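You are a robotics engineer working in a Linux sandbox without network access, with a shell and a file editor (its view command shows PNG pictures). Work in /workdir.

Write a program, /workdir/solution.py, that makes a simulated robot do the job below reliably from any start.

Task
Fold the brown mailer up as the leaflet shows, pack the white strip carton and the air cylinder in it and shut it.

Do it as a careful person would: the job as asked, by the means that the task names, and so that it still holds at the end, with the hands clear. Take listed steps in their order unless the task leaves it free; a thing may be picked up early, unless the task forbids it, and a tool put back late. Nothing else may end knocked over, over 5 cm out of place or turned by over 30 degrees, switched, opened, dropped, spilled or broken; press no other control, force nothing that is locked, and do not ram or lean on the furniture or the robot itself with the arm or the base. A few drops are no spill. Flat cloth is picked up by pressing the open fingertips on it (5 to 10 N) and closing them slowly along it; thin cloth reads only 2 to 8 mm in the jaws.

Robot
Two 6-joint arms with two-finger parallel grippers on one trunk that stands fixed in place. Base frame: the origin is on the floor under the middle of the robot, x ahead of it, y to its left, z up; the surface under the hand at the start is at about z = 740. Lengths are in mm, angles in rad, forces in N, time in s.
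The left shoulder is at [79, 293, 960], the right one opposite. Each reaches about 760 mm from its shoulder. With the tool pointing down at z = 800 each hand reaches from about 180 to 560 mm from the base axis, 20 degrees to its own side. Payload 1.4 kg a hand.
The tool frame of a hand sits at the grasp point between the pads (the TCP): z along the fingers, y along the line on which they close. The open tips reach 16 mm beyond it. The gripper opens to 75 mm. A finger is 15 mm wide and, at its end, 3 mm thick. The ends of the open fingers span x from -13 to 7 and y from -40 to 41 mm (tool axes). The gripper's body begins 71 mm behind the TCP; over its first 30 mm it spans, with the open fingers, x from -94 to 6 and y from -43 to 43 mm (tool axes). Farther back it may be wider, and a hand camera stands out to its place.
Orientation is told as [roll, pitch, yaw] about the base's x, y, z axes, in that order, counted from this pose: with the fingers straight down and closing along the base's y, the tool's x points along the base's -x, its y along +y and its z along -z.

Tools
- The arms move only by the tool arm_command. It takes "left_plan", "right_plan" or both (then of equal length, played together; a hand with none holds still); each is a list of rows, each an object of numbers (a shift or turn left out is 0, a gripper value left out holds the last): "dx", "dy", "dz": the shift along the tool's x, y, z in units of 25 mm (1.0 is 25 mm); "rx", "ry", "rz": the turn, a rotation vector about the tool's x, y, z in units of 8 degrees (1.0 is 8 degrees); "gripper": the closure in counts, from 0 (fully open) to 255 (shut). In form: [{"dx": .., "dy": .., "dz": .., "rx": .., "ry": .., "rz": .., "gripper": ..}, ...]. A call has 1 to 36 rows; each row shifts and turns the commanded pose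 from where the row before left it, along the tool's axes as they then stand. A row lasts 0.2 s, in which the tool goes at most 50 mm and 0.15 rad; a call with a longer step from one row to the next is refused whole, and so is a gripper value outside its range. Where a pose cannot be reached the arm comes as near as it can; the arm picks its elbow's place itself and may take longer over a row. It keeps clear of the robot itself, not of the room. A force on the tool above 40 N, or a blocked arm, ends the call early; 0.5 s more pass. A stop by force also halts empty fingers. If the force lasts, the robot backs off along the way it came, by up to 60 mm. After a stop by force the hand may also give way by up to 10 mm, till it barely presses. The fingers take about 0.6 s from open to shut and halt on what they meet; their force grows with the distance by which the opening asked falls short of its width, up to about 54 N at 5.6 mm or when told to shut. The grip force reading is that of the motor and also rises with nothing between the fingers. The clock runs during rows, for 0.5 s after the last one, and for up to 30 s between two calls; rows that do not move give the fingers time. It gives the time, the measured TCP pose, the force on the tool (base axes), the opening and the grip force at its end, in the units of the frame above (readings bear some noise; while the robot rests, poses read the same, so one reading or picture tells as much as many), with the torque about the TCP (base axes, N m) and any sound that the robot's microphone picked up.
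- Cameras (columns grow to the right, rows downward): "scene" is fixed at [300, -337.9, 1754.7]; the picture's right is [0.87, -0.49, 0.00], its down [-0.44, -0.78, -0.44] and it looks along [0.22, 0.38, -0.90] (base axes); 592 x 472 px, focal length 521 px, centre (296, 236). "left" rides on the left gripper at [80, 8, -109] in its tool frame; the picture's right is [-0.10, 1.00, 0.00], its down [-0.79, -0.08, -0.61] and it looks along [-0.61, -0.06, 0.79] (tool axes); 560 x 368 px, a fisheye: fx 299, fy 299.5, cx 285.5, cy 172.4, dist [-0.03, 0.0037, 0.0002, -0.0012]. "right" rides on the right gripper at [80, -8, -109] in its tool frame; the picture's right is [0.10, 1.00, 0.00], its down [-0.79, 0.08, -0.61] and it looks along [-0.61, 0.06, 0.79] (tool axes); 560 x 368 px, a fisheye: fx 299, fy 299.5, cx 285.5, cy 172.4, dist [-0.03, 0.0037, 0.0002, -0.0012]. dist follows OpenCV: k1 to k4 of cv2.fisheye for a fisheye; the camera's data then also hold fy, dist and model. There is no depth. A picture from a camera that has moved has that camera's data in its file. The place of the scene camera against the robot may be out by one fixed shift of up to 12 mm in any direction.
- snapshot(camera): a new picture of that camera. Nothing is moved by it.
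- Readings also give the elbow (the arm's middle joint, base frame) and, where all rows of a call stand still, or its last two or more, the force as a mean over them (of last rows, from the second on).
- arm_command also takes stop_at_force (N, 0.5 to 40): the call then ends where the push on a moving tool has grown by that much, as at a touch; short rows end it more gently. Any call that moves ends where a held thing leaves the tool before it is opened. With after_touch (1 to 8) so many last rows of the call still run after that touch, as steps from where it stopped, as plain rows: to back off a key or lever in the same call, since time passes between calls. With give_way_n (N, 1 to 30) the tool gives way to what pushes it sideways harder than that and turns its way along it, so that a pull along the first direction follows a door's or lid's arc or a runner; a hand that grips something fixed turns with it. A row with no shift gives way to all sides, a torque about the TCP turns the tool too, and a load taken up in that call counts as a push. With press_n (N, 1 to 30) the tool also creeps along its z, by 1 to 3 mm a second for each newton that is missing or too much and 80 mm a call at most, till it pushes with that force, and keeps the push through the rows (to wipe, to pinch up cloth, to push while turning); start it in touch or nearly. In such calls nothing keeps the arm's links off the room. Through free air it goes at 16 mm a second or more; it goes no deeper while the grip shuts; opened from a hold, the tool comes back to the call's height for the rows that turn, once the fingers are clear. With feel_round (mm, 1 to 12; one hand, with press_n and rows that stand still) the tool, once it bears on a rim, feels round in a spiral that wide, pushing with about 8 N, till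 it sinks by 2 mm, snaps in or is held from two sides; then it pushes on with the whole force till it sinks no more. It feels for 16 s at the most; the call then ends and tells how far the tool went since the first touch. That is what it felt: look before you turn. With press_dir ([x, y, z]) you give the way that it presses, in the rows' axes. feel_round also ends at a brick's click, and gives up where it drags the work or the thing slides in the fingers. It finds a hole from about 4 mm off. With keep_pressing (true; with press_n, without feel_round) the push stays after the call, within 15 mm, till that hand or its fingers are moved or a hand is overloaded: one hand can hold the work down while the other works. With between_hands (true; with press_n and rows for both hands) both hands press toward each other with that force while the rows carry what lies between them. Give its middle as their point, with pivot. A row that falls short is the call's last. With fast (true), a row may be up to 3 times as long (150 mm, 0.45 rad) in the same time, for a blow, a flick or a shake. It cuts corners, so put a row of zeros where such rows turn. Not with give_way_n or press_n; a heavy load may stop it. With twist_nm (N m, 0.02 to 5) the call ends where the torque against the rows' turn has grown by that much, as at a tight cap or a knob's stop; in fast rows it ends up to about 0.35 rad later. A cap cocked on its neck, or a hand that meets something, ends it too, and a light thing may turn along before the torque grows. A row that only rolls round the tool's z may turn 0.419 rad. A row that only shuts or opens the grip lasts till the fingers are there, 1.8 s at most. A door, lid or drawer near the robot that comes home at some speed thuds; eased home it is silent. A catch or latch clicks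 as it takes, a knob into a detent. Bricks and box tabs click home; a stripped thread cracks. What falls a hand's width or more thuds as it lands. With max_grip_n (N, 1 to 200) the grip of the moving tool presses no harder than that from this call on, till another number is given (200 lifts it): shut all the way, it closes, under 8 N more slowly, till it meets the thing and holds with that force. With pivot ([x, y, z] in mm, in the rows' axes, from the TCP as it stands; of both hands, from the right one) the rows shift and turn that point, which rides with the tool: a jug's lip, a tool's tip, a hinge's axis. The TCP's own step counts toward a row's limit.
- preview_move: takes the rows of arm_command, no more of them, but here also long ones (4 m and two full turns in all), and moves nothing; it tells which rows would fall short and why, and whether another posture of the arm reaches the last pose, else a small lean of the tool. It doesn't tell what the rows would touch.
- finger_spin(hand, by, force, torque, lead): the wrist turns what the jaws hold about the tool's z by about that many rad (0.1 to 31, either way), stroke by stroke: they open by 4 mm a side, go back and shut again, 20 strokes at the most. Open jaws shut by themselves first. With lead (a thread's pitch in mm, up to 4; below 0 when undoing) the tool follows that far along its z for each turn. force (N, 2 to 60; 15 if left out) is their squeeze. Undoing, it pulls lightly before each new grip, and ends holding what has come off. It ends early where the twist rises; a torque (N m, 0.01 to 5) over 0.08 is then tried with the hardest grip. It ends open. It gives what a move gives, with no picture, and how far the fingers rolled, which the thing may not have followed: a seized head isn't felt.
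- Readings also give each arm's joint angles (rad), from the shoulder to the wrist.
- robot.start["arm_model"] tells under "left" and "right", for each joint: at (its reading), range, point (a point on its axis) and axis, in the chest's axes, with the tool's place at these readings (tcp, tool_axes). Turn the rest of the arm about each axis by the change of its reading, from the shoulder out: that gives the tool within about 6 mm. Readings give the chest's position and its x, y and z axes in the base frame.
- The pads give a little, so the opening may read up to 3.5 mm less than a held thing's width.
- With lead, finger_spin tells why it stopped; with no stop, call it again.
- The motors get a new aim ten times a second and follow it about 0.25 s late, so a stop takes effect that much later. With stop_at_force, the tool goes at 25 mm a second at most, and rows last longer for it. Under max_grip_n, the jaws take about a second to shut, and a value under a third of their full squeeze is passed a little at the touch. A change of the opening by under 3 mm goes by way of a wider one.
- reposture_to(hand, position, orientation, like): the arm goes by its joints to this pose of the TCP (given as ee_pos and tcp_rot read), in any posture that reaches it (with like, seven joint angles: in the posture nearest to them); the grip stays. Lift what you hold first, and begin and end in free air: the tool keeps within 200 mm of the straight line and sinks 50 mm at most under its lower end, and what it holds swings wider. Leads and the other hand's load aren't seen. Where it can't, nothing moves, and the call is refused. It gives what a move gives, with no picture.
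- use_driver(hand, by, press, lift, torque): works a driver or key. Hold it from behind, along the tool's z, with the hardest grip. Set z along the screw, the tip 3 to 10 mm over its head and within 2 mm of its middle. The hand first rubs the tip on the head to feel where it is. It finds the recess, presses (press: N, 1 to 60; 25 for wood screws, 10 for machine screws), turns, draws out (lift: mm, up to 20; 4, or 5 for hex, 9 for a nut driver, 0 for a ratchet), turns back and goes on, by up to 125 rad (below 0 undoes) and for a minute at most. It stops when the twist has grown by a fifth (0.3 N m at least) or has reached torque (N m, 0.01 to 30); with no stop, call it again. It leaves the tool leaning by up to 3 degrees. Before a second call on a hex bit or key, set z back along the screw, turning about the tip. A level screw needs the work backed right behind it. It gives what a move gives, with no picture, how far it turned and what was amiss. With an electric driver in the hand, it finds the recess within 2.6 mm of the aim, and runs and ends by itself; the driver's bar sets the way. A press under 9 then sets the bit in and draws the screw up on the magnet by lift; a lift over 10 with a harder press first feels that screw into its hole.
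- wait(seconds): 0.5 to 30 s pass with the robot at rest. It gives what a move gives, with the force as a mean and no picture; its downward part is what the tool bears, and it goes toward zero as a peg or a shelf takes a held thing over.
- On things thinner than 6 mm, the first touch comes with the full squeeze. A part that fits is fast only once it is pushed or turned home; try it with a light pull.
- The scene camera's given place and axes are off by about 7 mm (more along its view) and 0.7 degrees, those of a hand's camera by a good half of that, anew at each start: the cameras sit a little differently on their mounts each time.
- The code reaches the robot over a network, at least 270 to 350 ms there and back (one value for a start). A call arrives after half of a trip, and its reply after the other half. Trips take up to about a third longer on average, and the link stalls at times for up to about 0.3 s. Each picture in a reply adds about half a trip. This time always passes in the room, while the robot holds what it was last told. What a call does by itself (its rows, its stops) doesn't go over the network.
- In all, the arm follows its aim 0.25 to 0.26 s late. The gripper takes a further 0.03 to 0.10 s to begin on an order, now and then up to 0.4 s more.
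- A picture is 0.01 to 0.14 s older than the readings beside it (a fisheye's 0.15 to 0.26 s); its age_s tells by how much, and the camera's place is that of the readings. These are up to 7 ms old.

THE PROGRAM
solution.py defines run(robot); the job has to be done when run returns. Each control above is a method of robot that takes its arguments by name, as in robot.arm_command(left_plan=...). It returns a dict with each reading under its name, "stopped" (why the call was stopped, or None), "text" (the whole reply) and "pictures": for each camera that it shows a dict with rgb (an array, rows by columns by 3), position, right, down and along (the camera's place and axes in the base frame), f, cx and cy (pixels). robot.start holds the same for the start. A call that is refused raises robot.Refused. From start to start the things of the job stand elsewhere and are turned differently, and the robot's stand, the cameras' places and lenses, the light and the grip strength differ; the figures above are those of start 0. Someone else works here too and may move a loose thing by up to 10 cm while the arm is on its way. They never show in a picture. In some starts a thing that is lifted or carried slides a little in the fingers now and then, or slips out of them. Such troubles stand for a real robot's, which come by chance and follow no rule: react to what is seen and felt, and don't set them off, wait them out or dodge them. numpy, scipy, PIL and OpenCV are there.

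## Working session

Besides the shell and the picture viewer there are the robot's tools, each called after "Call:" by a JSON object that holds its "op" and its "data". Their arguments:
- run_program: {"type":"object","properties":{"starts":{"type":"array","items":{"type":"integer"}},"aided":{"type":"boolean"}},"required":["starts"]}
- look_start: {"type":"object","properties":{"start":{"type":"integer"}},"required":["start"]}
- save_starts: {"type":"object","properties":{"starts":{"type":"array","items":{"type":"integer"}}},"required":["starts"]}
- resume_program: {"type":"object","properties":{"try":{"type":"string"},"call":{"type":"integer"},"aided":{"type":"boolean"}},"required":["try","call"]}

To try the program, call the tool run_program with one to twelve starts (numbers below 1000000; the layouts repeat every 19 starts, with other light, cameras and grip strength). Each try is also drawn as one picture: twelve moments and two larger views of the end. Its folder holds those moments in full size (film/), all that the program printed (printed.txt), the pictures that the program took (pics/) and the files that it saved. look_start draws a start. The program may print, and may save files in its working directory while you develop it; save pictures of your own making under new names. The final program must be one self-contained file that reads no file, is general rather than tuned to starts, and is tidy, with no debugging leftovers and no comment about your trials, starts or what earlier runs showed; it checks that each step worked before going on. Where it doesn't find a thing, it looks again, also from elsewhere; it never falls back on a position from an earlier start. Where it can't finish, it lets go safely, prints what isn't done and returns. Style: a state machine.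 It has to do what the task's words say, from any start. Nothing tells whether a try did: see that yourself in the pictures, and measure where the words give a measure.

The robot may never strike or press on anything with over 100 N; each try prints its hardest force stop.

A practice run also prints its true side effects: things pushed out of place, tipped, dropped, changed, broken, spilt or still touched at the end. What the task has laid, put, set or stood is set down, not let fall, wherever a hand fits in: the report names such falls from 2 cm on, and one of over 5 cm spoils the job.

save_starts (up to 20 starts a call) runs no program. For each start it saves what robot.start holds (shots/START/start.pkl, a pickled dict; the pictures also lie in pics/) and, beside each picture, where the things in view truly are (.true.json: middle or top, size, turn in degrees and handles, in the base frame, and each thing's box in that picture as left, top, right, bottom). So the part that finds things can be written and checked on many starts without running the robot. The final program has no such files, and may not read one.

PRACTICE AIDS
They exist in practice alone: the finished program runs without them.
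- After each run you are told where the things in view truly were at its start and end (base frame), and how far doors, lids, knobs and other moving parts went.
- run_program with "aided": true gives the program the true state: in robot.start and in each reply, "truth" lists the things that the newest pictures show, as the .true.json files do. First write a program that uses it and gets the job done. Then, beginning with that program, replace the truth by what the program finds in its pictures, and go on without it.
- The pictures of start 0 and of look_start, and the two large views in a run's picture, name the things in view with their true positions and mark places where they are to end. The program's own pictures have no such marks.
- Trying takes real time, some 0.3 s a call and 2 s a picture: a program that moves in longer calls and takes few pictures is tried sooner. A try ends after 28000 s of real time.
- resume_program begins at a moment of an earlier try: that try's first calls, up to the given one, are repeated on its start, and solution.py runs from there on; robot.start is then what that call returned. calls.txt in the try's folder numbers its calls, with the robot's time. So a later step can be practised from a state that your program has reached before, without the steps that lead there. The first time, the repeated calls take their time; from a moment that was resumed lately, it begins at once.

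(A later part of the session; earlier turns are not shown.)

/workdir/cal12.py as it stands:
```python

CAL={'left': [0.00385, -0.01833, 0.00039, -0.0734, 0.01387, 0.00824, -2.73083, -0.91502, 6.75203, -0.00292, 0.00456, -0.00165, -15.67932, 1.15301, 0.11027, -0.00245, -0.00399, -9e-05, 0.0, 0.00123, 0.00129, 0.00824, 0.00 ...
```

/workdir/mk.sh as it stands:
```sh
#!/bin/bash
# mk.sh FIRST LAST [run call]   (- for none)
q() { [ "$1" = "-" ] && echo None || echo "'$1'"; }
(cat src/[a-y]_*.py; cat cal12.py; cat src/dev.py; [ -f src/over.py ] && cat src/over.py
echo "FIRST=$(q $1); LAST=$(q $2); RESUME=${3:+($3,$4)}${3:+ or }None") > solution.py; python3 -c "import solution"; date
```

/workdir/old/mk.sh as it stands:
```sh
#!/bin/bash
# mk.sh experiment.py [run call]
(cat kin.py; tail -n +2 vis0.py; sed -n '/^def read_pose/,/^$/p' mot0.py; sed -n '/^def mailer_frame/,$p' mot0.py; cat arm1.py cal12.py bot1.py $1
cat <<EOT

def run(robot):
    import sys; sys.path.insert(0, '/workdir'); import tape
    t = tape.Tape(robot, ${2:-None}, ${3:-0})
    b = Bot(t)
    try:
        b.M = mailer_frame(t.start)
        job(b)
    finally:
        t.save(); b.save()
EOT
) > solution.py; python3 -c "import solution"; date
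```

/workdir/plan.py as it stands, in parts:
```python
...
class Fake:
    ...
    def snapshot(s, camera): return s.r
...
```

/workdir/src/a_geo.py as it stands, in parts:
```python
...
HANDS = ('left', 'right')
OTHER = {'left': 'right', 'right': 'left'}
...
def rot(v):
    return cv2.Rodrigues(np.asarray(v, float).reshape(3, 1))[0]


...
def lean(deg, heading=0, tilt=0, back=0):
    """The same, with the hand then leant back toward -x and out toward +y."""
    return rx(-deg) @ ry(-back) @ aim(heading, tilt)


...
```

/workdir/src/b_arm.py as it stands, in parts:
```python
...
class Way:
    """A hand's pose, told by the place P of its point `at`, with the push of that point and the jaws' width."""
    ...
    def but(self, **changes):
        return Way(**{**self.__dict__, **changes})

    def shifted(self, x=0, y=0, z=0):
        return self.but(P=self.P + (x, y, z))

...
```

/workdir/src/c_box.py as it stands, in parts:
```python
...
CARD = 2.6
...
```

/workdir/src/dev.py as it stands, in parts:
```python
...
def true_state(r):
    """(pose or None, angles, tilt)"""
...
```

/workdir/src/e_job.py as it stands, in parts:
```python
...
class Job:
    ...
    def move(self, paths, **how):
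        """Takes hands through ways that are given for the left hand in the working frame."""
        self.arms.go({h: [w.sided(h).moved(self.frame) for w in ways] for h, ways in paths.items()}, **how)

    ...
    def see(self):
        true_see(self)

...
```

```bash
cd /workdir; for d in runs/0{0,1,2,3}*; do echo "== $d: $(grep -c . $d/printed.txt) $(grep -o 'lid=[-0-9]*\|B=[-0-9]*\|back=[-0-9]*' $d/printed.txt | uniq | head -40 | tr '\n' ' ')"; done | cut -c1-330
```

```text
== runs/002_start0: 62 
== runs/003_start12: 0 
== runs/004_start12: 35 
== runs/005_start12: 26 
== runs/006_start12: 44 
== runs/007_start12: 27 
== runs/008_start12: 35 
== runs/009_start12: 29 
== runs/010_start12: 38 
== runs/011_start12: 13 
== runs/012_start12: 13 
== runs/013_start12: 24 
== runs/014_start12: 37 B=5 
== runs/015_start12: 21 
== runs/016_start12: 24 
== runs/017_start12: 26 
== runs/018_start12: 22 
== runs/019_start12: 33 
== runs/020_start12: 654 
== runs/021_start12: 44 
== runs/022_start12: 48 B=2 lid=2 B=1 B=2 B=14 lid=11 B=7 lid=9 
== runs/023_start12: 27 
== runs/024_start12: 19 B=1 lid=2 B=2 B=4 lid=5 
== runs/025_start12: 30 B=1 lid=1 B=3 lid=3 B=4 lid=4 B=12 lid=11 B=14 B=18 lid=12 B=21 B=32 lid=8 B=58 lid=1 B=104 B=142 B=83 lid=0 B=83 lid=0 
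== runs/026_start12: 15 lid=40 
== runs/027_start12: 24 B=1 lid=1 B=2 lid=3 B=4 lid=4 B=12 lid=10 B=14 lid=11 B=9 lid=6 
== runs/028_start12: 48 B=1 lid=1 B=2 lid=3 B=4 lid=4 B=12 lid=10 B=14 lid=11 B=17 lid=14 B=20 B=32 lid=8 B=58 lid=2 B=104 B=141 B=142 B=83 lid=2 B=82 
== runs/029_start12: 53 B=1 lid=1 B=3 lid=3 B=4 lid=4 B=12 lid=11 B=14 lid=10 B=16 lid=15 B=18 lid=16 B=31 lid=10 B=57 lid=5 B=103 B=141 B=142 lid=4 B=83 lid=4 B=82 B=81 
== runs/030_start12: 7 
== runs/031_start12: 59 B=1 lid=1 B=2 lid=3 B=4 lid=4 B=12 lid=10 B=14 lid=11 B=16 lid=15 B=18 lid=16 B=31 lid=10 B=61 lid=5 B=104 lid=4 B=141 B=142 B=83 lid=3 B=83 lid=3 B=82 lid=3 
== runs/032_start12: 49 B=1 lid=1 B=3 lid=3 B=4 lid=4 B=12 lid=11 B=14 B=17 lid=14 B=20 lid=13 B=32 lid=9 B=61 lid=2 B=103 B=141 B=143 B=83 lid=1 B=83 lid=1 B=69 B=70 lid=1 
== runs/033_start12: 157 B=1 lid=1 B=2 lid=2 B=4 lid=4 B=12 lid=10 B=14 lid=11 B=17 lid=14 B=19 lid=15 B=31 lid=9 B=61 lid=4 B=103 B=141 B=142 lid=3 B=83 lid=2 B=83 lid=2 B=69 lid=2 B=86 lid=3 B=93 B=83 lid=3 B=79 lid=3 B=78 lid=3 B=78 lid=3 B=81 
== runs/034_start12: 204 
== runs/035_start12: 116 B=4 lid=4 B=12 lid=10 B=13 lid=11 B=15 lid=17 B=11 lid=28 B=10 B=24 lid=17 B=53 lid=15 B=100 B=139 lid=7 B=140 lid=6 B=83 lid=14 B=83 lid=14 B=70 lid=36 B=42 lid=61 B=56 lid=33 B=57 lid=31 B=60 lid=29 B=60 lid=29 B=60 lid=29 B=60 lid=29 
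```

```bash
cd /workdir; for n in 017 018 019 021; do echo "== $n"; cut -c1-200 runs/${n}_start12/printed.txt | tail -22; done
```

```text
== 017
  snap 1 left  M(295,-13,0,2,t0)
6 lift l(-4,235,5)(-3.1,230.7,4.9)F(-2,6,1)w60 M(295,-13,0,2,t0) Lo=1.9
7 lift l(-4,235,10)(-3.8,230.8,10.8)F(-4,6,1)w60 M(295,-13,0,2,t0) Li=1.9 Lt=2.2 Lo=2.4
  snap 2 left  M(295,-13,0,2,t0) Li=1.9 Lt=2.2 Lo=2.4
9 lean l(-4,235,11)(-3.8,231.4,11.2)F(1,4,0)w60 M(295,-13,0,2,t0) Li=2.0 Lt=2.2 Lo=2.5
10 lean l(-4,235,11)(-3.6,232.6,12.9)F(-2,3,0)w60 M(295,-13,0,2,t0) Li=2.2 Lt=2.4 Lo=3.0
11 yaw l(-4,235,11)(-3.6,236.2,11.6)F(3,4,-0)w60 M(295,-13,0,2,t0) Li=4.0 Lt=4.2 Lo=2.7
  snap 3 left  M(295,-13,0,2,t0) Li=4.0 Lt=4.2 Lo=2.7
13 under l(-0,226,10)(3.1,229.3,7.0)F(-0,-1,0)w60 M(295,-13,0,2,t0) Li=3.0 Lt=3.1 Lo=2.7
  snap 4 left  M(295,-13,0,2,t0) Li=3.0 Lt=3.1 Lo=2.7
15 arc10 l(-0,212,20)(3.3,220.9,12.7)F(0,3,0)w60 M(295,-13,0,2,t0) Li=4.4 Lt=4.8 Lo=5.3
16 arc25 l(-0,194,44)(3.0,208.8,35.7)F(1,4,0)w60 M(295,-13,0,2,t0) Li=15 Lt=18 Lo=5.3
17 arc35 l(-0,181,56)(-0.8,187.4,51.3)F(-1,3,-1)w60 M(295,-13,0,2,t0) Li=11 Lt=17 Lo=22
18 arc45 l(-0,167,65)(-2.4,171.8,62.7)F(-2,1,-0)w60 M(295,-13,0,2,t0) Li=10 Lt=17 Lo=35
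19 arc60 l(-0,146,75)(-3.0,154.9,75.5)F(-2,4,1)w60 M(295,-13,0,2,t0) Li=12 Lt=19 Lo=47
20 arc75 l(-0,125,83)(-3.0,133.5,86.3)F(-2,3,1)w60 M(295,-13,0,2,t0) Li=12 Lt=18 Lo=63
  snap 5 left  M(295,-13,0,2,t0) Li=12 Lt=18 Lo=63
  snap 6 scene  M(295,-13,0,2,t0) Li=11 Lt=17 Lo=64
23 back l(0,210,30)(-1.7,207.6,30.3)F(-2,-2,2)w60 M(295,-13,0,2,t0) Li=2.6 Lt=6.7 Lo=30
  snap 7 scene  M(295,-13,0,2,t0) Li=2.6 Lt=6.7 Lo=30
Exception ignored on flushing sys.stdout:
AttributeError: 'function' object has no attribute 'flush'
== 018
  snap 7 scene  M(295,-13,0,2,t0) Li=2.6 Lt=6.7 Lo=30
25 wait M(295,-13,0,2,t0) Li=2.4 Lt=6.1 Lo=30
26  l(0,240,30)(-1.8,239.0,31.2)F(-0,1,-0)w0 M(295,-13,0,2,t0) Li=2.4 Lt=6.1 Lo=30
27 65 l(-0,126,46)(-1.0,131.0,41.8)F(3,2,-2)w0 M(295,-13,0,2,t0) Lt=5.2 Lo=58 Li=1.6
28 top92 l(-0,104,51)(-1.9,108.5,47.3)F(-3,1,0)w0 M(295,-13,0,2,t0) Lt=3.9 Lo=85
29 low35 l(0,146,28)(-1.0,145.5,30.7)F(-1,-1,4)w0 M(295,-13,0,2,t0) Lt=4.7 Lo=45 Li=0.9
30 top92 l(-0,104,51)(-1.9,109.6,48.5)F(0,2,-2)w0 M(295,-13,0,2,t0) Lt=5.8 Lo=84 Li=1.8
31 wait M(295,-13,0,2,t0) Lt=5.8 Lo=84 Li=1.8
32 low35 l(0,146,28)(-1.6,145.9,29.5)F(-0,-1,1)w0 M(295,-13,0,2,t0) Lt=5.8 Lo=46 Li=1.8
33 top120 l(-0,80,46)(-2.7,88.3,45.9)F(-3,4,2)w0 M(295,-13,0,2,t0) Lt=5.7 Lo=110 Li=1.8
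34 low50 l(-0,137,38)(0.8,136.4,39.4)F(0,-0,0)w0 M(295,-13,0,2,t0) Lt=5.7 Lo=54 Li=1.8
35 top150 l(-0,61,28)(-2.5,68.4,33.4)F(-2,4,3)w0 M(295,-13,0,2,t0) Lt=5.7 Lo=139 Li=1.8
36 low60 l(-0,130,44)(-0.7,128.8,45.3)F(-0,-0,1)w0 M(295,-13,0,2,t0) Lt=5.7 Lo=70 Li=1.8
37 wait M(295,-13,0,2,t0) Lt=5.7 Lo=70 Li=1.8
38 top176 l(-0,54,7)(-1.6,65.2,31.7)F(-2,7,14)w0 M(295,-13,0,2,t0) Lt=5.7 Lo=142 Li=1.8
  snap 8 scene  M(295,-13,0,2,t0) Lt=5.7 Lo=142 Li=1.8
40 low70 l(0,122,48)(1.7,120.9,49.6)F(-3,-0,2)w0 M(295,-13,0,2,t0) Lt=5.7 Lo=78 Li=1.8
41 top176 l(-0,54,7)(-1.0,65.3,31.4)F(-1,5,16)w0 M(295,-13,0,2,t0) Lt=5.7 Lo=142 Li=1.8
42 wait M(295,-13,0,2,t0) Lt=5.7 Lo=142 Li=1.8
  snap 9 scene  M(295,-13,0,2,t0) Lt=5.7 Lo=142 Li=1.8
44 low70 l(0,122,48)(-1.2,121.7,50.6)F(1,0,1)w0 M(295,-13,0,2,t0) Lt=5.7 Lo=84 Li=1.8
  snap 10 scene  M(295,-13,0,2,t0) Lt=5.7 Lo=84 Li=1.8
== 019
Traceback (most recent call last):
  File "solution.py", line 399, in run
    job(b)
    ~~~^^^
  File "solution.py", line 384, in job
    b.go(left=[Way((0, 150, 70), aim(0, 0, -30)), Way((0, 150, 165), aim(0, 0, -10)), Way((0, 70, 165), aim(0, 0, 25)), Way((0, 80, 60), aim(0, 0, 25))], tag='over')
    ~~~~^^^^^^^^^^^^^^^^^^^^^^^^^^^^^^^^^^^^^^^^^^^^^^^^^^^^^^^^^^^^^^^^^^^^^^^^^^^^^^^^^^^^^^^^^^^^^^^^^^^^^^^^^^^^^^^^^^^^^^^^^^^^^^^^^^^^^^^^^^^^^^^^^^^^^^^^^^^^^
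  File "solution.py", line 318, in go
    self.r = self.robot.arm_command(**plans, **(opts or {}))
             ~~~~~~~~~~~~~~~~~~~~~~^^^^^^^^^^^^^^^^^^^^^^^^^
  File "/workdir/tape.py", line 24, in call
    r = getattr(self.robot, name)(**k)
Refused: row 11 steps farther than a row can; nothing moved
== 021
16 drag:15 l(133,87,3)d(-1,-0,0)F(2,-4,2)w0 r(7,-54,3)d(7,-11,-0)F(-5,5,5)w0 M(325,-55,75.5)
17 drag:18 l(134,87,3)d(-2,1,0)F(2,-2,4)w0 r(-0,-43,3)d(14,-21,-0)F(0,-1,4)w0
18 drag:20 l(132,89,48)d(-2,2,-1)F(0,0,-2)w0 r(14,-64,48)d(-3,-0,-3)F(-3,2,-1)w0 M(325,-55,75.6 t0 z1)
19 true_see:1 #3 scene
   see M(325,-55,75.6)
== 19 turn_blank t=38
20 drag:13 l(179,12,13)d(1,0,2)F(-0,-1,0)w0 r(-9,-12,13)d(-1,-2,3)F(1,-1,2)w0
21 drag:14 l(179,12,3)d(2,0,-0)F(-0,-1,3)w0 r(-9,-12,3)d(-2,-2,-0)F(-1,0,6)w0 M(325,-55,75.6)
22 drag:15 l(169,45,3)d(2,-3,-0)F(2,-4,4)w0 r(-8,-25,3)d(-0,-9,0)F(-2,2,4)w0 M(332,-59,84.0)
23 drag:18 l(166,48,3)d(3,-3,0)F(3,-4,5)w0 r(-8,-16,3)d(1,-17,0)F(-0,-2,4)w0 M(332,-59,84.7)
24 drag:20 l(169,46,48)d(-0,3,-3)F(1,0,-1)w0 r(-6,-33,48)d(-2,2,-5)F(-2,3,-1)w0 M(332,-59,84.9 t0 z1)
25 true_see:1 #4 scene
   see M(332,-59,84.9)
== 25 turn_blank t=48
26 drag:13 l(180,4,13)d(-1,0,-0)F(-0,-1,-0)w0 r(-10,-4,13)d(1,-2,4)F(-1,1,2)w0
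27 drag:14 l(180,4,3)d(1,-0,-0)F(0,2,5)w0 r(-10,-4,3)d(-2,-1,-0)F(-3,1,4)w0 M(332,-59,84.9)
28 drag:15 l(178,17,3)d(0,-1,0)F(1,-5,5)w0 r(-10,-8,3)d(-1,-8,-1)F(-1,5,4)w0 M(335,-60,88.2)
29 drag:18 l(178,18,3)d(1,-1,1)F(1,-4,5)w0 r(-9,-1,3)d(-1,-14,-0)F(-1,0,6)w0 M(335,-59,88.2)
30 drag:20 l(179,17,48)d(2,3,-2)F(-0,-2,-0)w0 r(-10,-15,47)d(-1,0,-3)F(1,-2,-3)w0 M(334,-59,88.4 t0 z1)
31 true_see:1 #5 scene
   see M(334,-59,88.4)
== 31 turn_blank t=58
```

```bash
cd /workdir; cat > src/over.py <<'E'
def trial(self, hand, v, x, y, E):
    w, lam, f, zl = [(0, 14, 8, 10), (40, 14, 6, 10), (60, 8, 6, 10), (40, 14, 9, 6), (40, 20, 4, 8)][v]
    at = (6.5, w / 2 if w else -3, 16)
    def way(dy, z, out, heading, tilt, *push):
        return Way((x, y + dy + E[0], z + E[1]), rot(E[2:]) @ lean(out, heading, tilt), at, (0, *push), w)
    m = lambda *w, **k: self.move({hand: list(w)}, **k)
    m(way(11, 14, lam, 6, 0, 0, 0))
    m(way(7, 0, lam, 6, 0, 0, -2), way(0, 0, lam, 6, 0, -min(f, 5), -2), step=4)
    m(way(0, 0, lam, 6, 0, -f, -1), way(0, zl / 2, lam, 6, -8, -f, 0), way(0, zl, lam, 6, -25, -f, 0), way(0, zl + 1, lam + 2, -15, -25, -f, 0), turn=.12, step=4)
    m(way(-1, 14, 38, -15, -25, -2.5, 0), turn=.12, step=4)
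    A = true_state(self.arms.robot.snapshot(camera='scene'))[1]
    m(way(18, 14, 30, -5, -15, 0, 0), Way((x, y + 5, 40), lean(10), width=0), Way((x, y - 12, 25), lean(10)), Way((x, y - 12, 6), lean(10)))
    m(Way((x, y - 12, 2), lean(10), push=(0, 0, -4)), Way((x, y - 12, 2), lean(10), push=(0, 0, -4)), Way((x, y - 12, 25), lean(10)), step=8)
    return A.get('front' if hand == 'right' else 'back', -1)
def probe(self):
    rng = np.random.default_rng(1); res = []
    for hand, x, y in (('right', -32, 121.5), ('left', -10, 293)):
        hold = Way((-15, 20, CARD), lean(55), (0, 3, 16), width=0) if hand == 'left' else Way((-10, 70, CARD), lean(25), width=0)
        self.move({h: [Way((-20, 200, 130), lean(20, 0, 5), width=0)] for h in HANDS})
        self.move({OTHER[hand]: [hold.shifted(y=40, z=60), hold.shifted(z=14)]}, rest=1)
        self.move({OTHER[hand]: [hold, hold.but(push=(0, 0, -16))]}, step=5)
        self.see()
        for k in range(3 if hand == 'right' else 2):
            E = np.r_[rng.normal(0, [1.5, 1]), rng.normal(0, .025, 3)]
            for v in range(5):
                res.append((hand, v, trial(self, hand, v, x, y, E)))
                self.box = true_state(self.arms.robot.log[-3][1])[0]
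        self.move({OTHER[hand]: [hold, hold.shifted(z=40)]})
    for v in range(5): print(v, [round(r[2]) for r in res if r[1] == v])
Job.probe = probe
E
./mk.sh probe - 22 18
```

```text
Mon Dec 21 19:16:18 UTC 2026
```

Call:
{"op": "resume_program", "data": {"try": "022_start12", "call": 18, "aided": true}}

```text
start 12: the program ran to its end; ended at 379 s after 186 calls; force stops 0; side effects: none; picture: runs/036_start12/film.png
truly, at the start (base frame, mm): brown mailer middle [295.0, -13.0, 741.0], turned -88.0 degrees; white strip carton middle [498.0, -335.0, 750.0], turned -36.0 degrees; brown mailer inside top [299.0, -12.0, 743.0], turned -88.0 degrees; air cylinder middle [407.0, 323.0, 749.0], turned 85.0 degrees; green plug gauge middle [432.0, -528.0, 782.0], turned -90.0 degrees; red plug gauge middle [432.0, -458.0, 782.0], turned -90.0 degrees; yellow oil bottle middle [462.0, -602.0, 790.0], turned -90.0 degrees; brown mailer left outer wall middle [290.0, 122.0, 741.0], turned to -0.0 degrees (shut 90.0, open 0.0); brown mailer left wall top middle [289.0, 157.0, 741.0], turned to 0.0 degrees (shut 90.0, open 0.0); brown mailer left back ear middle [380.0, 116.0, 741.0], turned to 0.0 degrees (shut 90.0, open 0.0); brown mailer left inner wall middle [288.0, 191.0, 741.0], turned to 0.0 degrees (shut 90.0, open 0.0); brown mailer left front ear middle [202.0, 111.0, 741.0], turned to -0.0 degrees (shut 90.0, open 0.0); brown mailer back wall middle [385.0, -10.0, 741.0], turned to -0.0 degrees (shut 90.0, open 0.0); brown mailer left lid wing middle [471.0, 108.0, 741.0], turned to 0.0 degrees (shut 90.0, open 0.0); brown mailer front wall middle [204.0, -15.0, 741.0], turned to 0.0 degrees (shut 90.0, open 0.0); brown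 mailer lid middle [474.0, -7.0, 741.0], turned to -0.0 degrees (shut 90.0, open 0.0)
truly, at the end (base frame, mm): brown mailer middle [334.0, -71.0, 741.0], turned 5.0 degrees; white strip carton middle [498.0, -335.0, 750.0], turned -36.0 degrees; brown mailer inside top [333.0, -67.0, 743.0], turned 5.0 degrees; air cylinder middle [408.0, 322.0, 749.0], turned 85.0 degrees; brown mailer tuck flap middle [309.0, 193.0, 742.0], turned to -0.0 degrees (shut 90.0, open 0.0); brown mailer front wall middle [342.0, -160.0, 742.0], turned to 0.1 degrees (shut 90.0, open 0.0); brown mailer lid middle [317.0, 108.0, 742.0], turned to 0.0 degrees (shut 90.0, open 0.0); brown mailer left outer wall middle [199.0, -83.0, 742.0], turned to 0.3 degrees (shut 90.0, open 0.0); brown mailer back wall middle [325.0, 20.0, 741.0], turned to 0.0 degrees (shut 90.0, open 0.0); brown mailer left front ear middle [217.0, -171.0, 742.0], turned to 0.0 degrees (shut 90.0, open 0.0); brown mailer left lid wing middle [202.0, 98.0, 742.0], turned to 0.1 degrees (shut 90.0, open 0.0); brown mailer right front ear middle [468.0, -147.0, 742.0], turned to 0.0 degrees (shut 90.0, open 0.0); brown mailer right outer wall middle [468.0, -58.0, 742.0], turned to 0.2 degrees (shut 90.0, open 0.0); brown mailer left wall top middle [165.0, -87.0, 742.0], turned to 0.0 degrees (shut 90.0, open 0.0); brown mailer right lid wing middle [431.0, 120.0, 742.0], turned to 0.1 degrees (shut 90.0, open 0.0); brown mailer left back ear middle [200.0, 6.0, 742.0], turned to 0.1 degrees (shut 90.0, open 0.0)
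truly, parts that move: brown mailer left outer wall turns from 90 (shut) to 0 (open) degrees: -0 at the start, -0 to 0.4 on the way, 0.3 at the end; brown mailer left wall top turns from 90 (shut) to 0 (open) degrees: 0 at the start, 0 to 0 on the way, 0 at the end; brown mailer left back ear turns from 90 (shut) to 0 (open) degrees: 0 at the start, 0 to 0.2 on the way, 0.1 at the end; brown mailer left inner wall turns from 90 (shut) to 0 (open) degrees: 0 at the start, 0 to 0 on the way, 0 at the end; brown mailer left front ear turns from 90 (shut) to 0 (open) degrees: -0 at the start, -0 to 0.1 on the way, 0 at the end; brown mailer back wall turns from 90 (shut) to 0 (open) degrees: -0 at the start, -0 to 4.2 on the way, 0 at the end; brown mailer left lid wing turns from 90 (shut) to 0 (open) degrees: 0 at the start, 0 to 0.1 on the way, 0.1 at the end; brown mailer front wall turns from 90 (shut) to 0 (open) degrees: 0 at the start, -0.1 to 1.6 on the way, 0.1 at the end
,-2)w0
155 <lambda>:0 l(305,10,14)d(-1,-1,1)F(-1,-2,-1)w40
156 <lambda>:0 l(294,10,0)d(-3,-4,1)F(7,1,3)w40
157 <lambda>:0 l(294,10,7)d(-0,-3,-2)F(9,-2,-2)w41 B=0 lid=1
158 <lambda>:0 l(293,10,14)d(3,-3,-2)F(3,-2,-2)w40 B=2 lid=2
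159 trial:10 #21 scene
160 <lambda>:0 l(281,10,6)d(-2,-0,2)F(1,2,-0)w0
161 <lambda>:0 l(281,10,25)d(-1,1,-0)F(0,1,-0)w0
162 <lambda>:0 l(305,10,14)d(-1,-1,2)F(0,-0,-1)w40
163 <lambda>:0 l(294,10,0)d(-3,-3,1)F(5,-0,2)w40
164 <lambda>:0 l(294,10,9)d(2,-2,-3)F(4,-5,-2)w40 lid=0
165 <lambda>:0 l(293,10,14)d(4,-2,-4)F(4,-3,-2)w40 B=1 lid=1
166 trial:10 #22 scene
167 <lambda>:0 l(281,10,6)d(-1,-1,0)F(2,1,2)w0
168 <lambda>:0 l(281,10,25)d(-0,2,-3)F(0,1,0)w0
169 <lambda>:0 l(304,10,14)d(-0,1,1)F(-0,2,1)w0
170 <lambda>:0 l(293,10,-0)d(-3,-4,2)F(7,-0,3)w0
171 <lambda>:0 l(293,10,11)d(1,-3,-4)F(9,-5,-1)w0 lid=1
172 <lambda>:0 l(292,10,14)d(5,-4,-2)F(3,1,0)w0 B=1
173 trial:10 #23 scene
174 <lambda>:0 l(281,10,6)d(1,-1,1)F(-0,-0,1)w0
175 <lambda>:0 l(281,10,25)d(2,3,-4)F(1,0,-1)w0
176 <lambda>:0 l(304,10,14)d(1,1,-1)F(0,2,1)w40
177 <lambda>:0 l(293,10,-0)d(-3,-3,1)F(4,-2,2)w41
178 <lambda>:0 l(293,10,11)d(-31,-4,-1)F(1,2,0)w40
179 <lambda>:0 l(292,10,14)d(-12,-2,2)F(-1,1,1)w40
180 trial:10 #24 scene
181 <lambda>:0 l(281,10,6)d(0,-4,-1)F(1,1,-1)w0
182 <lambda>:0 l(281,10,25)d(1,-0,-1)F(0,3,0)w0
183 <lambda>:0 l(304,10,14)d(1,-1,-0)F(0,3,0)w60
184 <lambda>:0 l(293,10,-0)d(-3,-3,0)F(7,2,2)w60
185 <lambda>:0 l(293,10,11)d(3,-3,-3)F(6,-4,-1)w60 B=0 lid=1
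186 <lambda>:0 l(292,10,14)d(5,-3,-3)F(4,1,0)w60 B=1 lid=2
187 trial:10 #25 scene
188 <lambda>:0 l(281,10,6)d(-2,-1,1)F(-0,0,1)w0
189 <lambda>:0 l(281,10,25)d(-1,2,-3)F(0,-1,-2)w0
190 <lambda>:0 l(304,10,14)d(-1,-0,1)F(-0,1,-1)w40
191 <lambda>:0 l(293,10,-0)d(-3,-3,1)F(6,-4,4)w41
192 <lambda>:0 l(293,10,7)d(1,-3,-2)F(10,-5,0)w41 M(334,-71,95.3) lid=0
193 <lambda>:0 l(292,10,14)d(5,-3,-3)F(2,-4,-3)w40 B=1 lid=2
194 trial:10 #26 scene
195 <lambda>:0 l(281,10,6)d(-1,1,1)F(0,-1,1)w0
196 <lambda>:0 l(281,10,25)d(1,1,-3)F(-0,0,-0)w0
197 <lambda>:0 l(304,10,14)d(-0,-0,1)F(-0,3,1)w40
198 <lambda>:0 l(293,10,-0)d(-2,-4,1)F(5,0,1)w40
199 <lambda>:0 l(293,10,9)d(3,-1,-3)F(5,-2,0)w40
200 <lambda>:0 l(292,10,14)d(5,-1,-4)F(3,-2,-2)w40 B=1 lid=1
201 trial:10 #27 scene
202 <lambda>:0 l(281,10,6)d(0,-4,1)F(1,0,1)w0
203 <lambda>:0 l(281,10,25)d(1,1,-3)F(-0,-1,-0)w0 M(334,-71,95.4)
204 probe:13 r(-20,15,43)d(2,1,-1)F(0,-3,-1)w0
0 [1, 1, 2, 2, 1]
1 [0, 0, 0, 2, 0]
2 [0, 0, 0, 2, 1]
3 [1, 1, 0, 2, 1]
4 [0, 0, 0, 1, 1]
```

```bash
cd /workdir; grep -v "trial:10" runs/036_start12/printed.txt | cut -c1-120 | sed 's/<lambda>:0 //' | awk '/,(0|-0|1|-1|7|9|10|11|12|14|8|6)\)d/' | grep -v "w0$" | head -70
```

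```text
26 r(-122,32,12)d(30,1,1)F(0,3,1)w0 F=1
32 r(-122,32,1)d(3,-2,0)F(-7,2,1)w41
33 r(-122,32,12)d(31,-3,-1)F(-0,4,0)w40
39 r(-122,32,1)d(2,-2,-1)F(-5,-2,-1)w60
40 r(-122,32,12)d(32,-2,-3)F(1,-3,-1)w60 F=0
46 r(-122,32,1)d(3,-3,-0)F(-7,2,2)w40
47 r(-122,32,8)d(-0,-0,-3)F(-9,-5,-2)w41 M(334,-70,95.8 t1 z1) B=1
50 r(-109,32,6)d(3,-1,3)F(-0,-2,1)w0 M(334,-70,95.6 t0 z1)
53 r(-122,32,1)d(2,-2,-0)F(-5,-1,2)w41
54 r(-122,32,10)d(20,-1,1)F(-0,-5,-1)w40
61 r(-122,32,10)d(-1,-3,-2)F(-8,-2,-1)w0 M(334,-70,95.8 t2 z2) B=2 F=1
64 r(-109,32,6)d(0,-2,4)F(-1,-0,1)w0 M(334,-70,95.8 t0 z1)
67 r(-122,32,-1)d(3,-0,1)F(-5,-1,1)w41
68 r(-122,32,10)d(32,-2,-2)F(1,-5,-2)w40
74 r(-122,32,-1)d(3,-3,0)F(-7,1,4)w61
75 r(-122,32,10)d(-1,-1,-3)F(-6,-4,-1)w60 M(334,-70,95.8 t0 z1) B=0
81 r(-122,32,-1)d(3,-3,1)F(-5,-1,-0)w40
82 r(-122,32,6)d(0,0,-1)F(-10,-1,0)w41 M(334,-69,95.8 t1 z1) B=1
85 r(-109,32,6)d(3,-1,2)F(-0,-1,2)w0 M(334,-69,95.6 t0 z1)
88 r(-122,32,-1)d(2,-2,2)F(-5,2,2)w40
89 r(-122,32,8)d(20,-1,-1)F(0,0,-0)w40
96 r(-122,32,12)d(-2,-3,-2)F(-10,-2,-1)w0 M(334,-69,95.5 t2 z3) B=2 F=1
99 r(-110,32,6)d(3,0,4)F(1,-0,2)w0 M(334,-69,95.5 t0 z1) F=1
102 r(-122,32,1)d(2,-3,-0)F(-7,1,3)w40
103 r(-122,32,12)d(26,-2,-2)F(-0,-1,-0)w40
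109 r(-122,32,1)d(2,-2,-1)F(-6,-2,1)w60
110 r(-122,32,12)d(32,-1,-2)F(1,-4,-2)w60
116 r(-122,32,1)d(2,-1,0)F(-7,0,-0)w40
117 r(-122,32,8)d(-1,1,-2)F(-10,2,-0)w41
123 r(-122,32,1)d(2,-1,0)F(-5,3,4)w40
124 r(-122,32,10)d(21,-0,1)F(1,-3,-2)w40
135 l(294,10,0)d(-4,-3,2)F(6,1,2)w0 M(334,-70,95.3)
136 l(294,10,11)d(0,-2,-3)F(9,-3,-2)w0 flap=0 lid=1
137 l(293,10,14)d(2,-3,-1)F(3,3,0)w0 B=2 lid=2
141 l(305,10,14)d(1,-1,1)F(-1,-0,1)w40
142 l(294,10,0)d(-3,-3,1)F(6,-1,2)w40
143 l(294,10,11)d(1,-2,-2)F(7,-3,-0)w41 B=1 lid=2
144 l(293,10,14)d(3,-3,-2)F(3,-4,-2)w40 B=2
148 l(305,10,14)d(-0,-0,2)F(-0,1,0)w60
149 l(294,10,0)d(-4,-4,0)F(7,0,4)w60
150 l(294,10,11)d(2,-3,-3)F(5,-4,-1)w60 B=1 lid=2
151 l(293,10,14)d(3,-4,-1)F(3,1,2)w60 M(334,-70,95.5) B=2
155 l(305,10,14)d(-1,-1,1)F(-1,-2,-1)w40
156 l(294,10,0)d(-3,-4,1)F(7,1,3)w40
157 l(294,10,7)d(-0,-3,-2)F(9,-2,-2)w41 B=0 lid=1
158 l(293,10,14)d(3,-3,-2)F(3,-2,-2)w40 B=2 lid=2
162 l(305,10,14)d(-1,-1,2)F(0,-0,-1)w40
163 l(294,10,0)d(-3,-3,1)F(5,-0,2)w40
164 l(294,10,9)d(2,-2,-3)F(4,-5,-2)w40 lid=0
165 l(293,10,14)d(4,-2,-4)F(4,-3,-2)w40 B=1 lid=1
171 l(293,10,11)d(1,-3,-4)F(9,-5,-1)w0 lid=1
172 l(292,10,14)d(5,-4,-2)F(3,1,0)w0 B=1
176 l(304,10,14)d(1,1,-1)F(0,2,1)w40
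177 l(293,10,-0)d(-3,-3,1)F(4,-2,2)w41
178 l(293,10,11)d(-31,-4,-1)F(1,2,0)w40
179 l(292,10,14)d(-12,-2,2)F(-1,1,1)w40
183 l(304,10,14)d(1,-1,-0)F(0,3,0)w60
184 l(293,10,-0)d(-3,-3,0)F(7,2,2)w60
185 l(293,10,11)d(3,-3,-3)F(6,-4,-1)w60 B=0 lid=1
186 l(292,10,14)d(5,-3,-3)F(4,1,0)w60 B=1 lid=2
190 l(304,10,14)d(-1,-0,1)F(-0,1,-1)w40
191 l(293,10,-0)d(-3,-3,1)F(6,-4,4)w41
192 l(293,10,7)d(1,-3,-2)F(10,-5,0)w41 M(334,-71,95.3) lid=0
193 l(292,10,14)d(5,-3,-3)F(2,-4,-3)w40 B=1 lid=2
197 l(304,10,14)d(-0,-0,1)F(-0,3,1)w40
198 l(293,10,-0)d(-2,-4,1)F(5,0,1)w40
199 l(293,10,9)d(3,-1,-3)F(5,-2,0)w40
200 l(292,10,14)d(5,-1,-4)F(3,-2,-2)w40 B=1 lid=1
```

```bash
cd /workdir; cat > src/over.py <<'E'
def trial(self, hand, v, x, y, E):
    w, lam, f, t = [(54, 14, 9, -28), (54, 14, 12, -28), (54, 14, 12, -20), (0, 14, 12, -28)][v]
    at = (-8, w / 2 if w else -3, 16)
    def way(dy, z, out, heading, tilt, *push):
        return Way((x + 14, y + dy + E[0], z + E[1]), rot(E[2:]) @ lean(out, heading, tilt), at, (0, *push), w)
    m = lambda *w, **k: self.move({hand: list(w)}, **k)
    m(way(12, 14, lam, 7, 3, 0, 0))
    m(way(8, 0, lam, 7, 3, 0, -2), way(1, 0, lam, 7, 3, -5, -2), step=4)
    m(way(1, 0, lam, 7, 3, -f, -2), way(1, 0, lam, 7, t, -f, -1), way(-1, 0, lam + 2, -15, t, -f, -1), turn=.12, step=4)
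    m(way(-4, 0, 38, -15, t, -3, -1), turn=.12, step=4)
    M, A, tl = true_state(self.arms.robot.snapshot(camera='scene'))
    m(way(18, 5, 30, -5, -15, 0, 0), Way((x, y + 5, 40), lean(10), width=0), Way((x, y - 12, 25), lean(10)), Way((x, y - 12, 6), lean(10)))
    m(Way((x, y - 12, 2), lean(10), push=(0, 0, -4)), Way((x, y - 12, 2), lean(10), push=(0, 0, -4)), Way((x, y - 12, 25), lean(10)), step=8)
    return A.get('front', -9) * 1.08 if hand == 'right' else A.get('back', -9) * 4.1 + A.get('lid', 0) * 3 + A.get('flap', 0)
def probe(self):
    rng = np.random.default_rng(2); res = []
    for hand, x, y in (('right', -40, 121.5), ('left', -10, 293)):
        hold = Way((-15, 20, CARD), lean(55), (0, 3, 16), width=0) if hand == 'left' else Way((20, 10, CARD), lean(12), width=0)
        self.move({h: [Way((-20, 200, 130), lean(20, 0, 5), width=0)] for h in HANDS})
        self.move({OTHER[hand]: [hold.shifted(y=40, z=60), hold.shifted(z=14)]}, rest=1)
        self.move({OTHER[hand]: [hold, hold.but(push=(0, 0, -17)), hold.but(push=(0, -4, -17))]}, step=5)
        self.see()
        for k in range(4 if hand == 'right' else 2):
            E = np.r_[rng.normal(0, [1.5, 1]), rng.normal(0, .03, 3)]
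            for v in range(4):
                res.append((hand, v, trial(self, hand, v, x, y, E)))
                self.box = true_state(self.arms.robot.log[-3][1])[0]
        self.move({OTHER[hand]: [hold, hold.shifted(z=40)]})
    for v in range(4): print(v, [round(r[2]) for r in res if r[1] == v])
Job.probe = probe
E
./mk.sh probe - 22 18
```

```text
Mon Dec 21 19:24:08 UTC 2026
```

Call:
{"op": "resume_program", "data": {"try": "022_start12", "call": 18, "aided": true}}

```text
start 12: the program ran to its end; ended at 79 s after 24 calls; force stops 1, the hardest at 40 N; side effects: spares box is still touched; spares box front is still touched; picture: runs/037_start12/film.png
truly, at the start (base frame, mm): brown mailer middle [295.0, -13.0, 741.0], turned -88.0 degrees; white strip carton middle [498.0, -335.0, 750.0], turned -36.0 degrees; brown mailer inside top [299.0, -12.0, 743.0], turned -88.0 degrees; air cylinder middle [407.0, 323.0, 749.0], turned 85.0 degrees; green plug gauge middle [432.0, -528.0, 782.0], turned -90.0 degrees; red plug gauge middle [432.0, -458.0, 782.0], turned -90.0 degrees; yellow oil bottle middle [462.0, -602.0, 790.0], turned -90.0 degrees; brown mailer left outer wall middle [290.0, 122.0, 741.0], turned to -0.0 degrees (shut 90.0, open 0.0); brown mailer left wall top middle [289.0, 157.0, 741.0], turned to 0.0 degrees (shut 90.0, open 0.0); brown mailer left back ear middle [380.0, 116.0, 741.0], turned to 0.0 degrees (shut 90.0, open 0.0); brown mailer left inner wall middle [288.0, 191.0, 741.0], turned to 0.0 degrees (shut 90.0, open 0.0); brown mailer left front ear middle [202.0, 111.0, 741.0], turned to -0.0 degrees (shut 90.0, open 0.0); brown mailer back wall middle [385.0, -10.0, 741.0], turned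 to -0.0 degrees (shut 90.0, open 0.0); brown mailer left lid wing middle [471.0, 108.0, 741.0], turned to 0.0 degrees (shut 90.0, open 0.0); brown mailer front wall middle [204.0, -15.0, 741.0], turned to 0.0 degrees (shut 90.0, open 0.0); brown mailer lid middle [474.0, -7.0, 741.0], turned to -0.0 degrees (shut 90.0, open 0.0)
truly, at the end (base frame, mm): brown mailer middle [333.0, -52.0, 741.0], turned -2.0 degrees; white strip carton middle [498.0, -335.0, 750.0], turned -36.0 degrees; brown mailer inside top [334.0, -48.0, 743.0], turned -2.0 degrees; air cylinder middle [407.0, 323.0, 749.0], turned 85.0 degrees; brown mailer front wall middle [331.0, -142.0, 742.0], turned to 0.3 degrees (shut 90.0, open 0.0); brown mailer back wall middle [336.0, 38.0, 742.0], turned to 0.0 degrees (shut 90.0, open 0.0); brown mailer left front ear middle [205.0, -138.0, 742.0], turned to 0.1 degrees (shut 90.0, open 0.0); brown mailer right outer wall middle [468.0, -56.0, 742.0], turned to 0.6 degrees (shut 90.0, open 0.0); brown mailer right back ear middle [462.0, 33.0, 742.0], turned to 0.4 degrees (shut 90.0, open 0.0); brown mailer right front ear middle [457.0, -145.0, 742.0], turned to 0.8 degrees (shut 90.0, open 0.0); brown mailer right wall top middle [503.0, -57.0, 742.0], turned to -0.1 degrees (shut 90.0, open 0.0); brown mailer left outer wall middle [198.0, -48.0, 742.0], turned to 0.2 degrees (shut 90.0, open 0.0); brown mailer left wall top middle [164.0, -47.0, 742.0], turned to -0.1 degrees (shut 90.0, open 0.0); brown mailer left back ear middle [210.0, 41.0, 742.0], turned to 0.3 degrees (shut 90.0, open 0.0); brown mailer right inner wall middle [537.0, -59.0, 742.0], turned to -0.1 degrees (shut 90.0, open 0.0); brown mailer lid middle [339.0, 127.0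, 742.0], turned to -0.0 degrees (shut 90.0, open 0.0)
truly, parts that move: brown mailer left outer wall turns from 90 (shut) to 0 (open) degrees: -0 at the start, -0 to 0.3 on the way, 0.2 at the end; brown mailer left wall top turns from 90 (shut) to 0 (open) degrees: 0 at the start, -0.1 to 0 on the way, -0.1 at the end; brown mailer left back ear turns from 90 (shut) to 0 (open) degrees: 0 at the start, 0 to 0.3 on the way, 0.3 at the end; brown mailer left inner wall turns from 90 (shut) to 0 (open) degrees: 0 at the start, 0 to 0 on the way, 0 at the end; brown mailer left front ear turns from 90 (shut) to 0 (open) degrees: -0 at the start, -0 to 0.1 on the way, 0.1 at the end; brown mailer back wall turns from 90 (shut) to 0 (open) degrees: -0 at the start, -0 to -0 on the way, 0 at the end; brown mailer left lid wing turns from 90 (shut) to 0 (open) degrees: 0 at the start, 0 to 0 on the way, 0 at the end; brown mailer front wall turns from 90 (shut) to 0 (open) degrees: 0 at the start, 0 to 2.5 on the way, 0.3 at the end
19 true_see:1 #0 scene M(334,-70,95.8 t0 z1)
   see M(334,-70,95.8)
== 19 probe t=33
20 probe:4 l(200,20,130)d(2,-0,-0)F(-0,-2,0)w0 r(-200,20,130)d(1,-2,-1)F(0,-3,-1)w0 M(334,-70,95.9 t0 z1)
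21 probe:5 l(10,-20,17)d(2,1,2)F(1,2,0)w0
22 probe:6 l(10,-20,3)d(3,-1,-2)F(8,1,18)w0 M(334,-70,95.9) RFe=0
23 true_see:1 #1 scene
   see M(334,-70,95.9) RFe=0
24 <lambda>:0 r(-134,26,13)d(-1,0,1)F(-2,0,2)w54
25 <lambda>:0 r(-123,26,-1)d(1,-0,2)F(-7,3,4)w55
26 <lambda>:0 r(-121,26,-1)d(3,-1,-0)F(-7,-3,2)w55 M(334,-70,95.8) F=2
27 <lambda>:0 r(-118,26,-1)d(-1,0,2)F(-3,-2,-0)w55
28 trial:10 #2 scene
29 <lambda>:0 r(-110,40,6)d(0,-1,2)F(-1,1,1)w0 F=1
30 <lambda>:0 r(-110,40,25)d(-1,0,-3)F(1,-2,-2)w0
31 <lambda>:0 r(-134,26,13)d(-0,0,-1)F(-1,2,-0)w54
32 <lambda>:0 r(-123,26,-1)d(1,-0,2)F(-6,2,6)w55 M(334,-70,95.6)
33 <lambda>:0 r(-121,26,-1)d(16,5,0)F(-8,-4,-0)w55 M(333,-60,91.4) RFe=1 Ro=1
34 <lambda>:0 r(-118,26,-1)d(8,1,2)F(-0,2,1)w54 F=1
35 trial:10 #3 scene
36 <lambda>:0 r(-110,40,6)d(0,-2,0)F(-0,-0,0)w0
37 <lambda>:0 r(-110,40,25)d(-1,1,-3)F(-0,0,-1)w0
38 <lambda>:0 r(-134,26,13)d(-1,-0,-2)F(-1,-3,-2)w54
39 <lambda>:0 r(-123,26,-1)d(1,-1,2)F(-7,3,4)w55
40 <lambda>:0 r(-121,26,-1)d(4,3,1)F(1,-3,-1)w54 M(333,-52,88.4) stopped: stopped in row 8 (left hand): the force on the tool passed its limit at 40 N (the readings are from after the 
41 <lambda>:0 l(1,-20,3)d(1,-5,-1)F(7,3,18)w0
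42 <lambda>:0 r(-121,26,-1)d(13,1,1)F(-11,-1,0)w55 right hand out of reach, approached as far as the arm can: row 8 (row 8: the arm would meet the other arm; short by 3.0 mm and 0.105 rad)
ERROR Trouble('a move was cut short (out of reach)') [('run', 820), ('probe', 850), ('trial', 833), ('<lambda>', 830), ('move', 449), ('go', 358), ('go', 354)]
```

```bash
cd /workdir; grep -v "trial:" runs/037_start12/printed.txt | cut -c1-120 | sed 's/<lambda>:0 //' | awk '/,(0|-0|1|-1|2|-2)\)d/' | head -50
```

```text
25 r(-123,26,-1)d(1,-0,2)F(-7,3,4)w55
26 r(-121,26,-1)d(3,-1,-0)F(-7,-3,2)w55 M(334,-70,95.8) F=2
27 r(-118,26,-1)d(-1,0,2)F(-3,-2,-0)w55
32 r(-123,26,-1)d(1,-0,2)F(-6,2,6)w55 M(334,-70,95.6)
33 r(-121,26,-1)d(16,5,0)F(-8,-4,-0)w55 M(333,-60,91.4) RFe=1 Ro=1
34 r(-118,26,-1)d(8,1,2)F(-0,2,1)w54 F=1
39 r(-123,26,-1)d(1,-1,2)F(-7,3,4)w55
40 r(-121,26,-1)d(4,3,1)F(1,-3,-1)w54 M(333,-52,88.4) stopped: stopped in row 8 (left hand): the force on the
42 r(-121,26,-1)d(13,1,1)F(-11,-1,0)w55 right hand out of reach, approached as far as the arm can: row 8 (row
```

```bash
cd /workdir; cat > src/over.py <<'E'
def trial(self, hand, v, x, y, E):
    w, lam, f, t, h, z = [(54, 14, 8, 22, -11, 0), (54, 14, 8, 22, -11, 3), (70, 9, 8, 22, -7, 0), (54, 14, 5, 28, -12, 0)][v]
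    at = (6.5, w / 2, 16)
    def way(dy, z, out, heading, tilt, *push):
        return Way((x, y + dy + E[0], z + E[1]), rot(E[2:]) @ lean(out, heading, tilt), at, (0, *push), w)
    m = lambda *w, **k: self.move({hand: list(w)}, **k)
    m(way(14, 14, lam, h + 2, 2, 0, 0))
    m(way(10, 0, lam, h + 2, 2, 0, -2), way(2, 0, lam, h + 2, 2, -5, -2), step=4)
    m(way(2, 0, lam, h + 2, 2, -f, -2), way(1, z, lam, h - 3, t, -f, -1 + z / 3), way(-1, z, lam + 4, 10, t, -f, -1 + z / 3), turn=.13, step=4)
    m(way(-3, 2, 40, 6, t, -4, 0), way(-6, 1, 55, 3, t, -2, 0), turn=.13, step=4)
    M, A, tl = true_state(self.arms.robot.snapshot(camera='scene'))
    m(way(18, 5, 45, 0, 15, 0, 0), Way((x, y + 5, 40), lean(10), width=0), Way((x, y - 12, 25), lean(10)), Way((x, y - 12, 6), lean(10)))
    m(Way((x, y - 12, 2), lean(10), push=(0, 0, -4)), Way((x, y - 12, 2), lean(10), push=(0, 0, -4)), Way((x, y - 12, 25), lean(10)), step=8)
    return A.get('front', -9) * 1.08 if hand == 'right' else A.get('back', -9) * 4.1 + A.get('lid', 0) * 3 + A.get('flap', 0)
def probe(self):
    rng = np.random.default_rng(2); res = []
    for hand, x, y in (('right', 20, 121.5), ('left', 0, 293)):
        hold = Way((-15, 20, CARD), lean(55), (0, 3, 16), width=0) if hand == 'left' else Way((27, 42, CARD), lean(20), width=0)
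        self.move({h: [Way((-20, 200, 130), lean(20, 0, 5), width=0)] for h in HANDS})
        self.move({OTHER[hand]: [hold.shifted(y=40, z=60), hold.shifted(z=14)]}, rest=1)
        self.move({OTHER[hand]: [hold, hold.but(push=(0, 0, -17)), hold.but(push=(0, -2, -17))]}, step=5)
        self.see()
        for k in range(4 if hand == 'right' else 2):
            E = np.r_[rng.normal(0, [1.5, 1]), rng.normal(0, .03, 3)]
            for v in range(4):
                res.append((hand, v, trial(self, hand, v, x, y, E)))
                self.box = true_state(self.arms.robot.log[-3][1])[0]
        self.move({OTHER[hand]: [hold, hold.shifted(z=40)]})
    for v in range(4): print(v, [round(r[2]) for r in res if r[1] == v])
Job.probe = probe
E
./mk.sh probe - 22 18
```

```text
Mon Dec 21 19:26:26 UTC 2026
```

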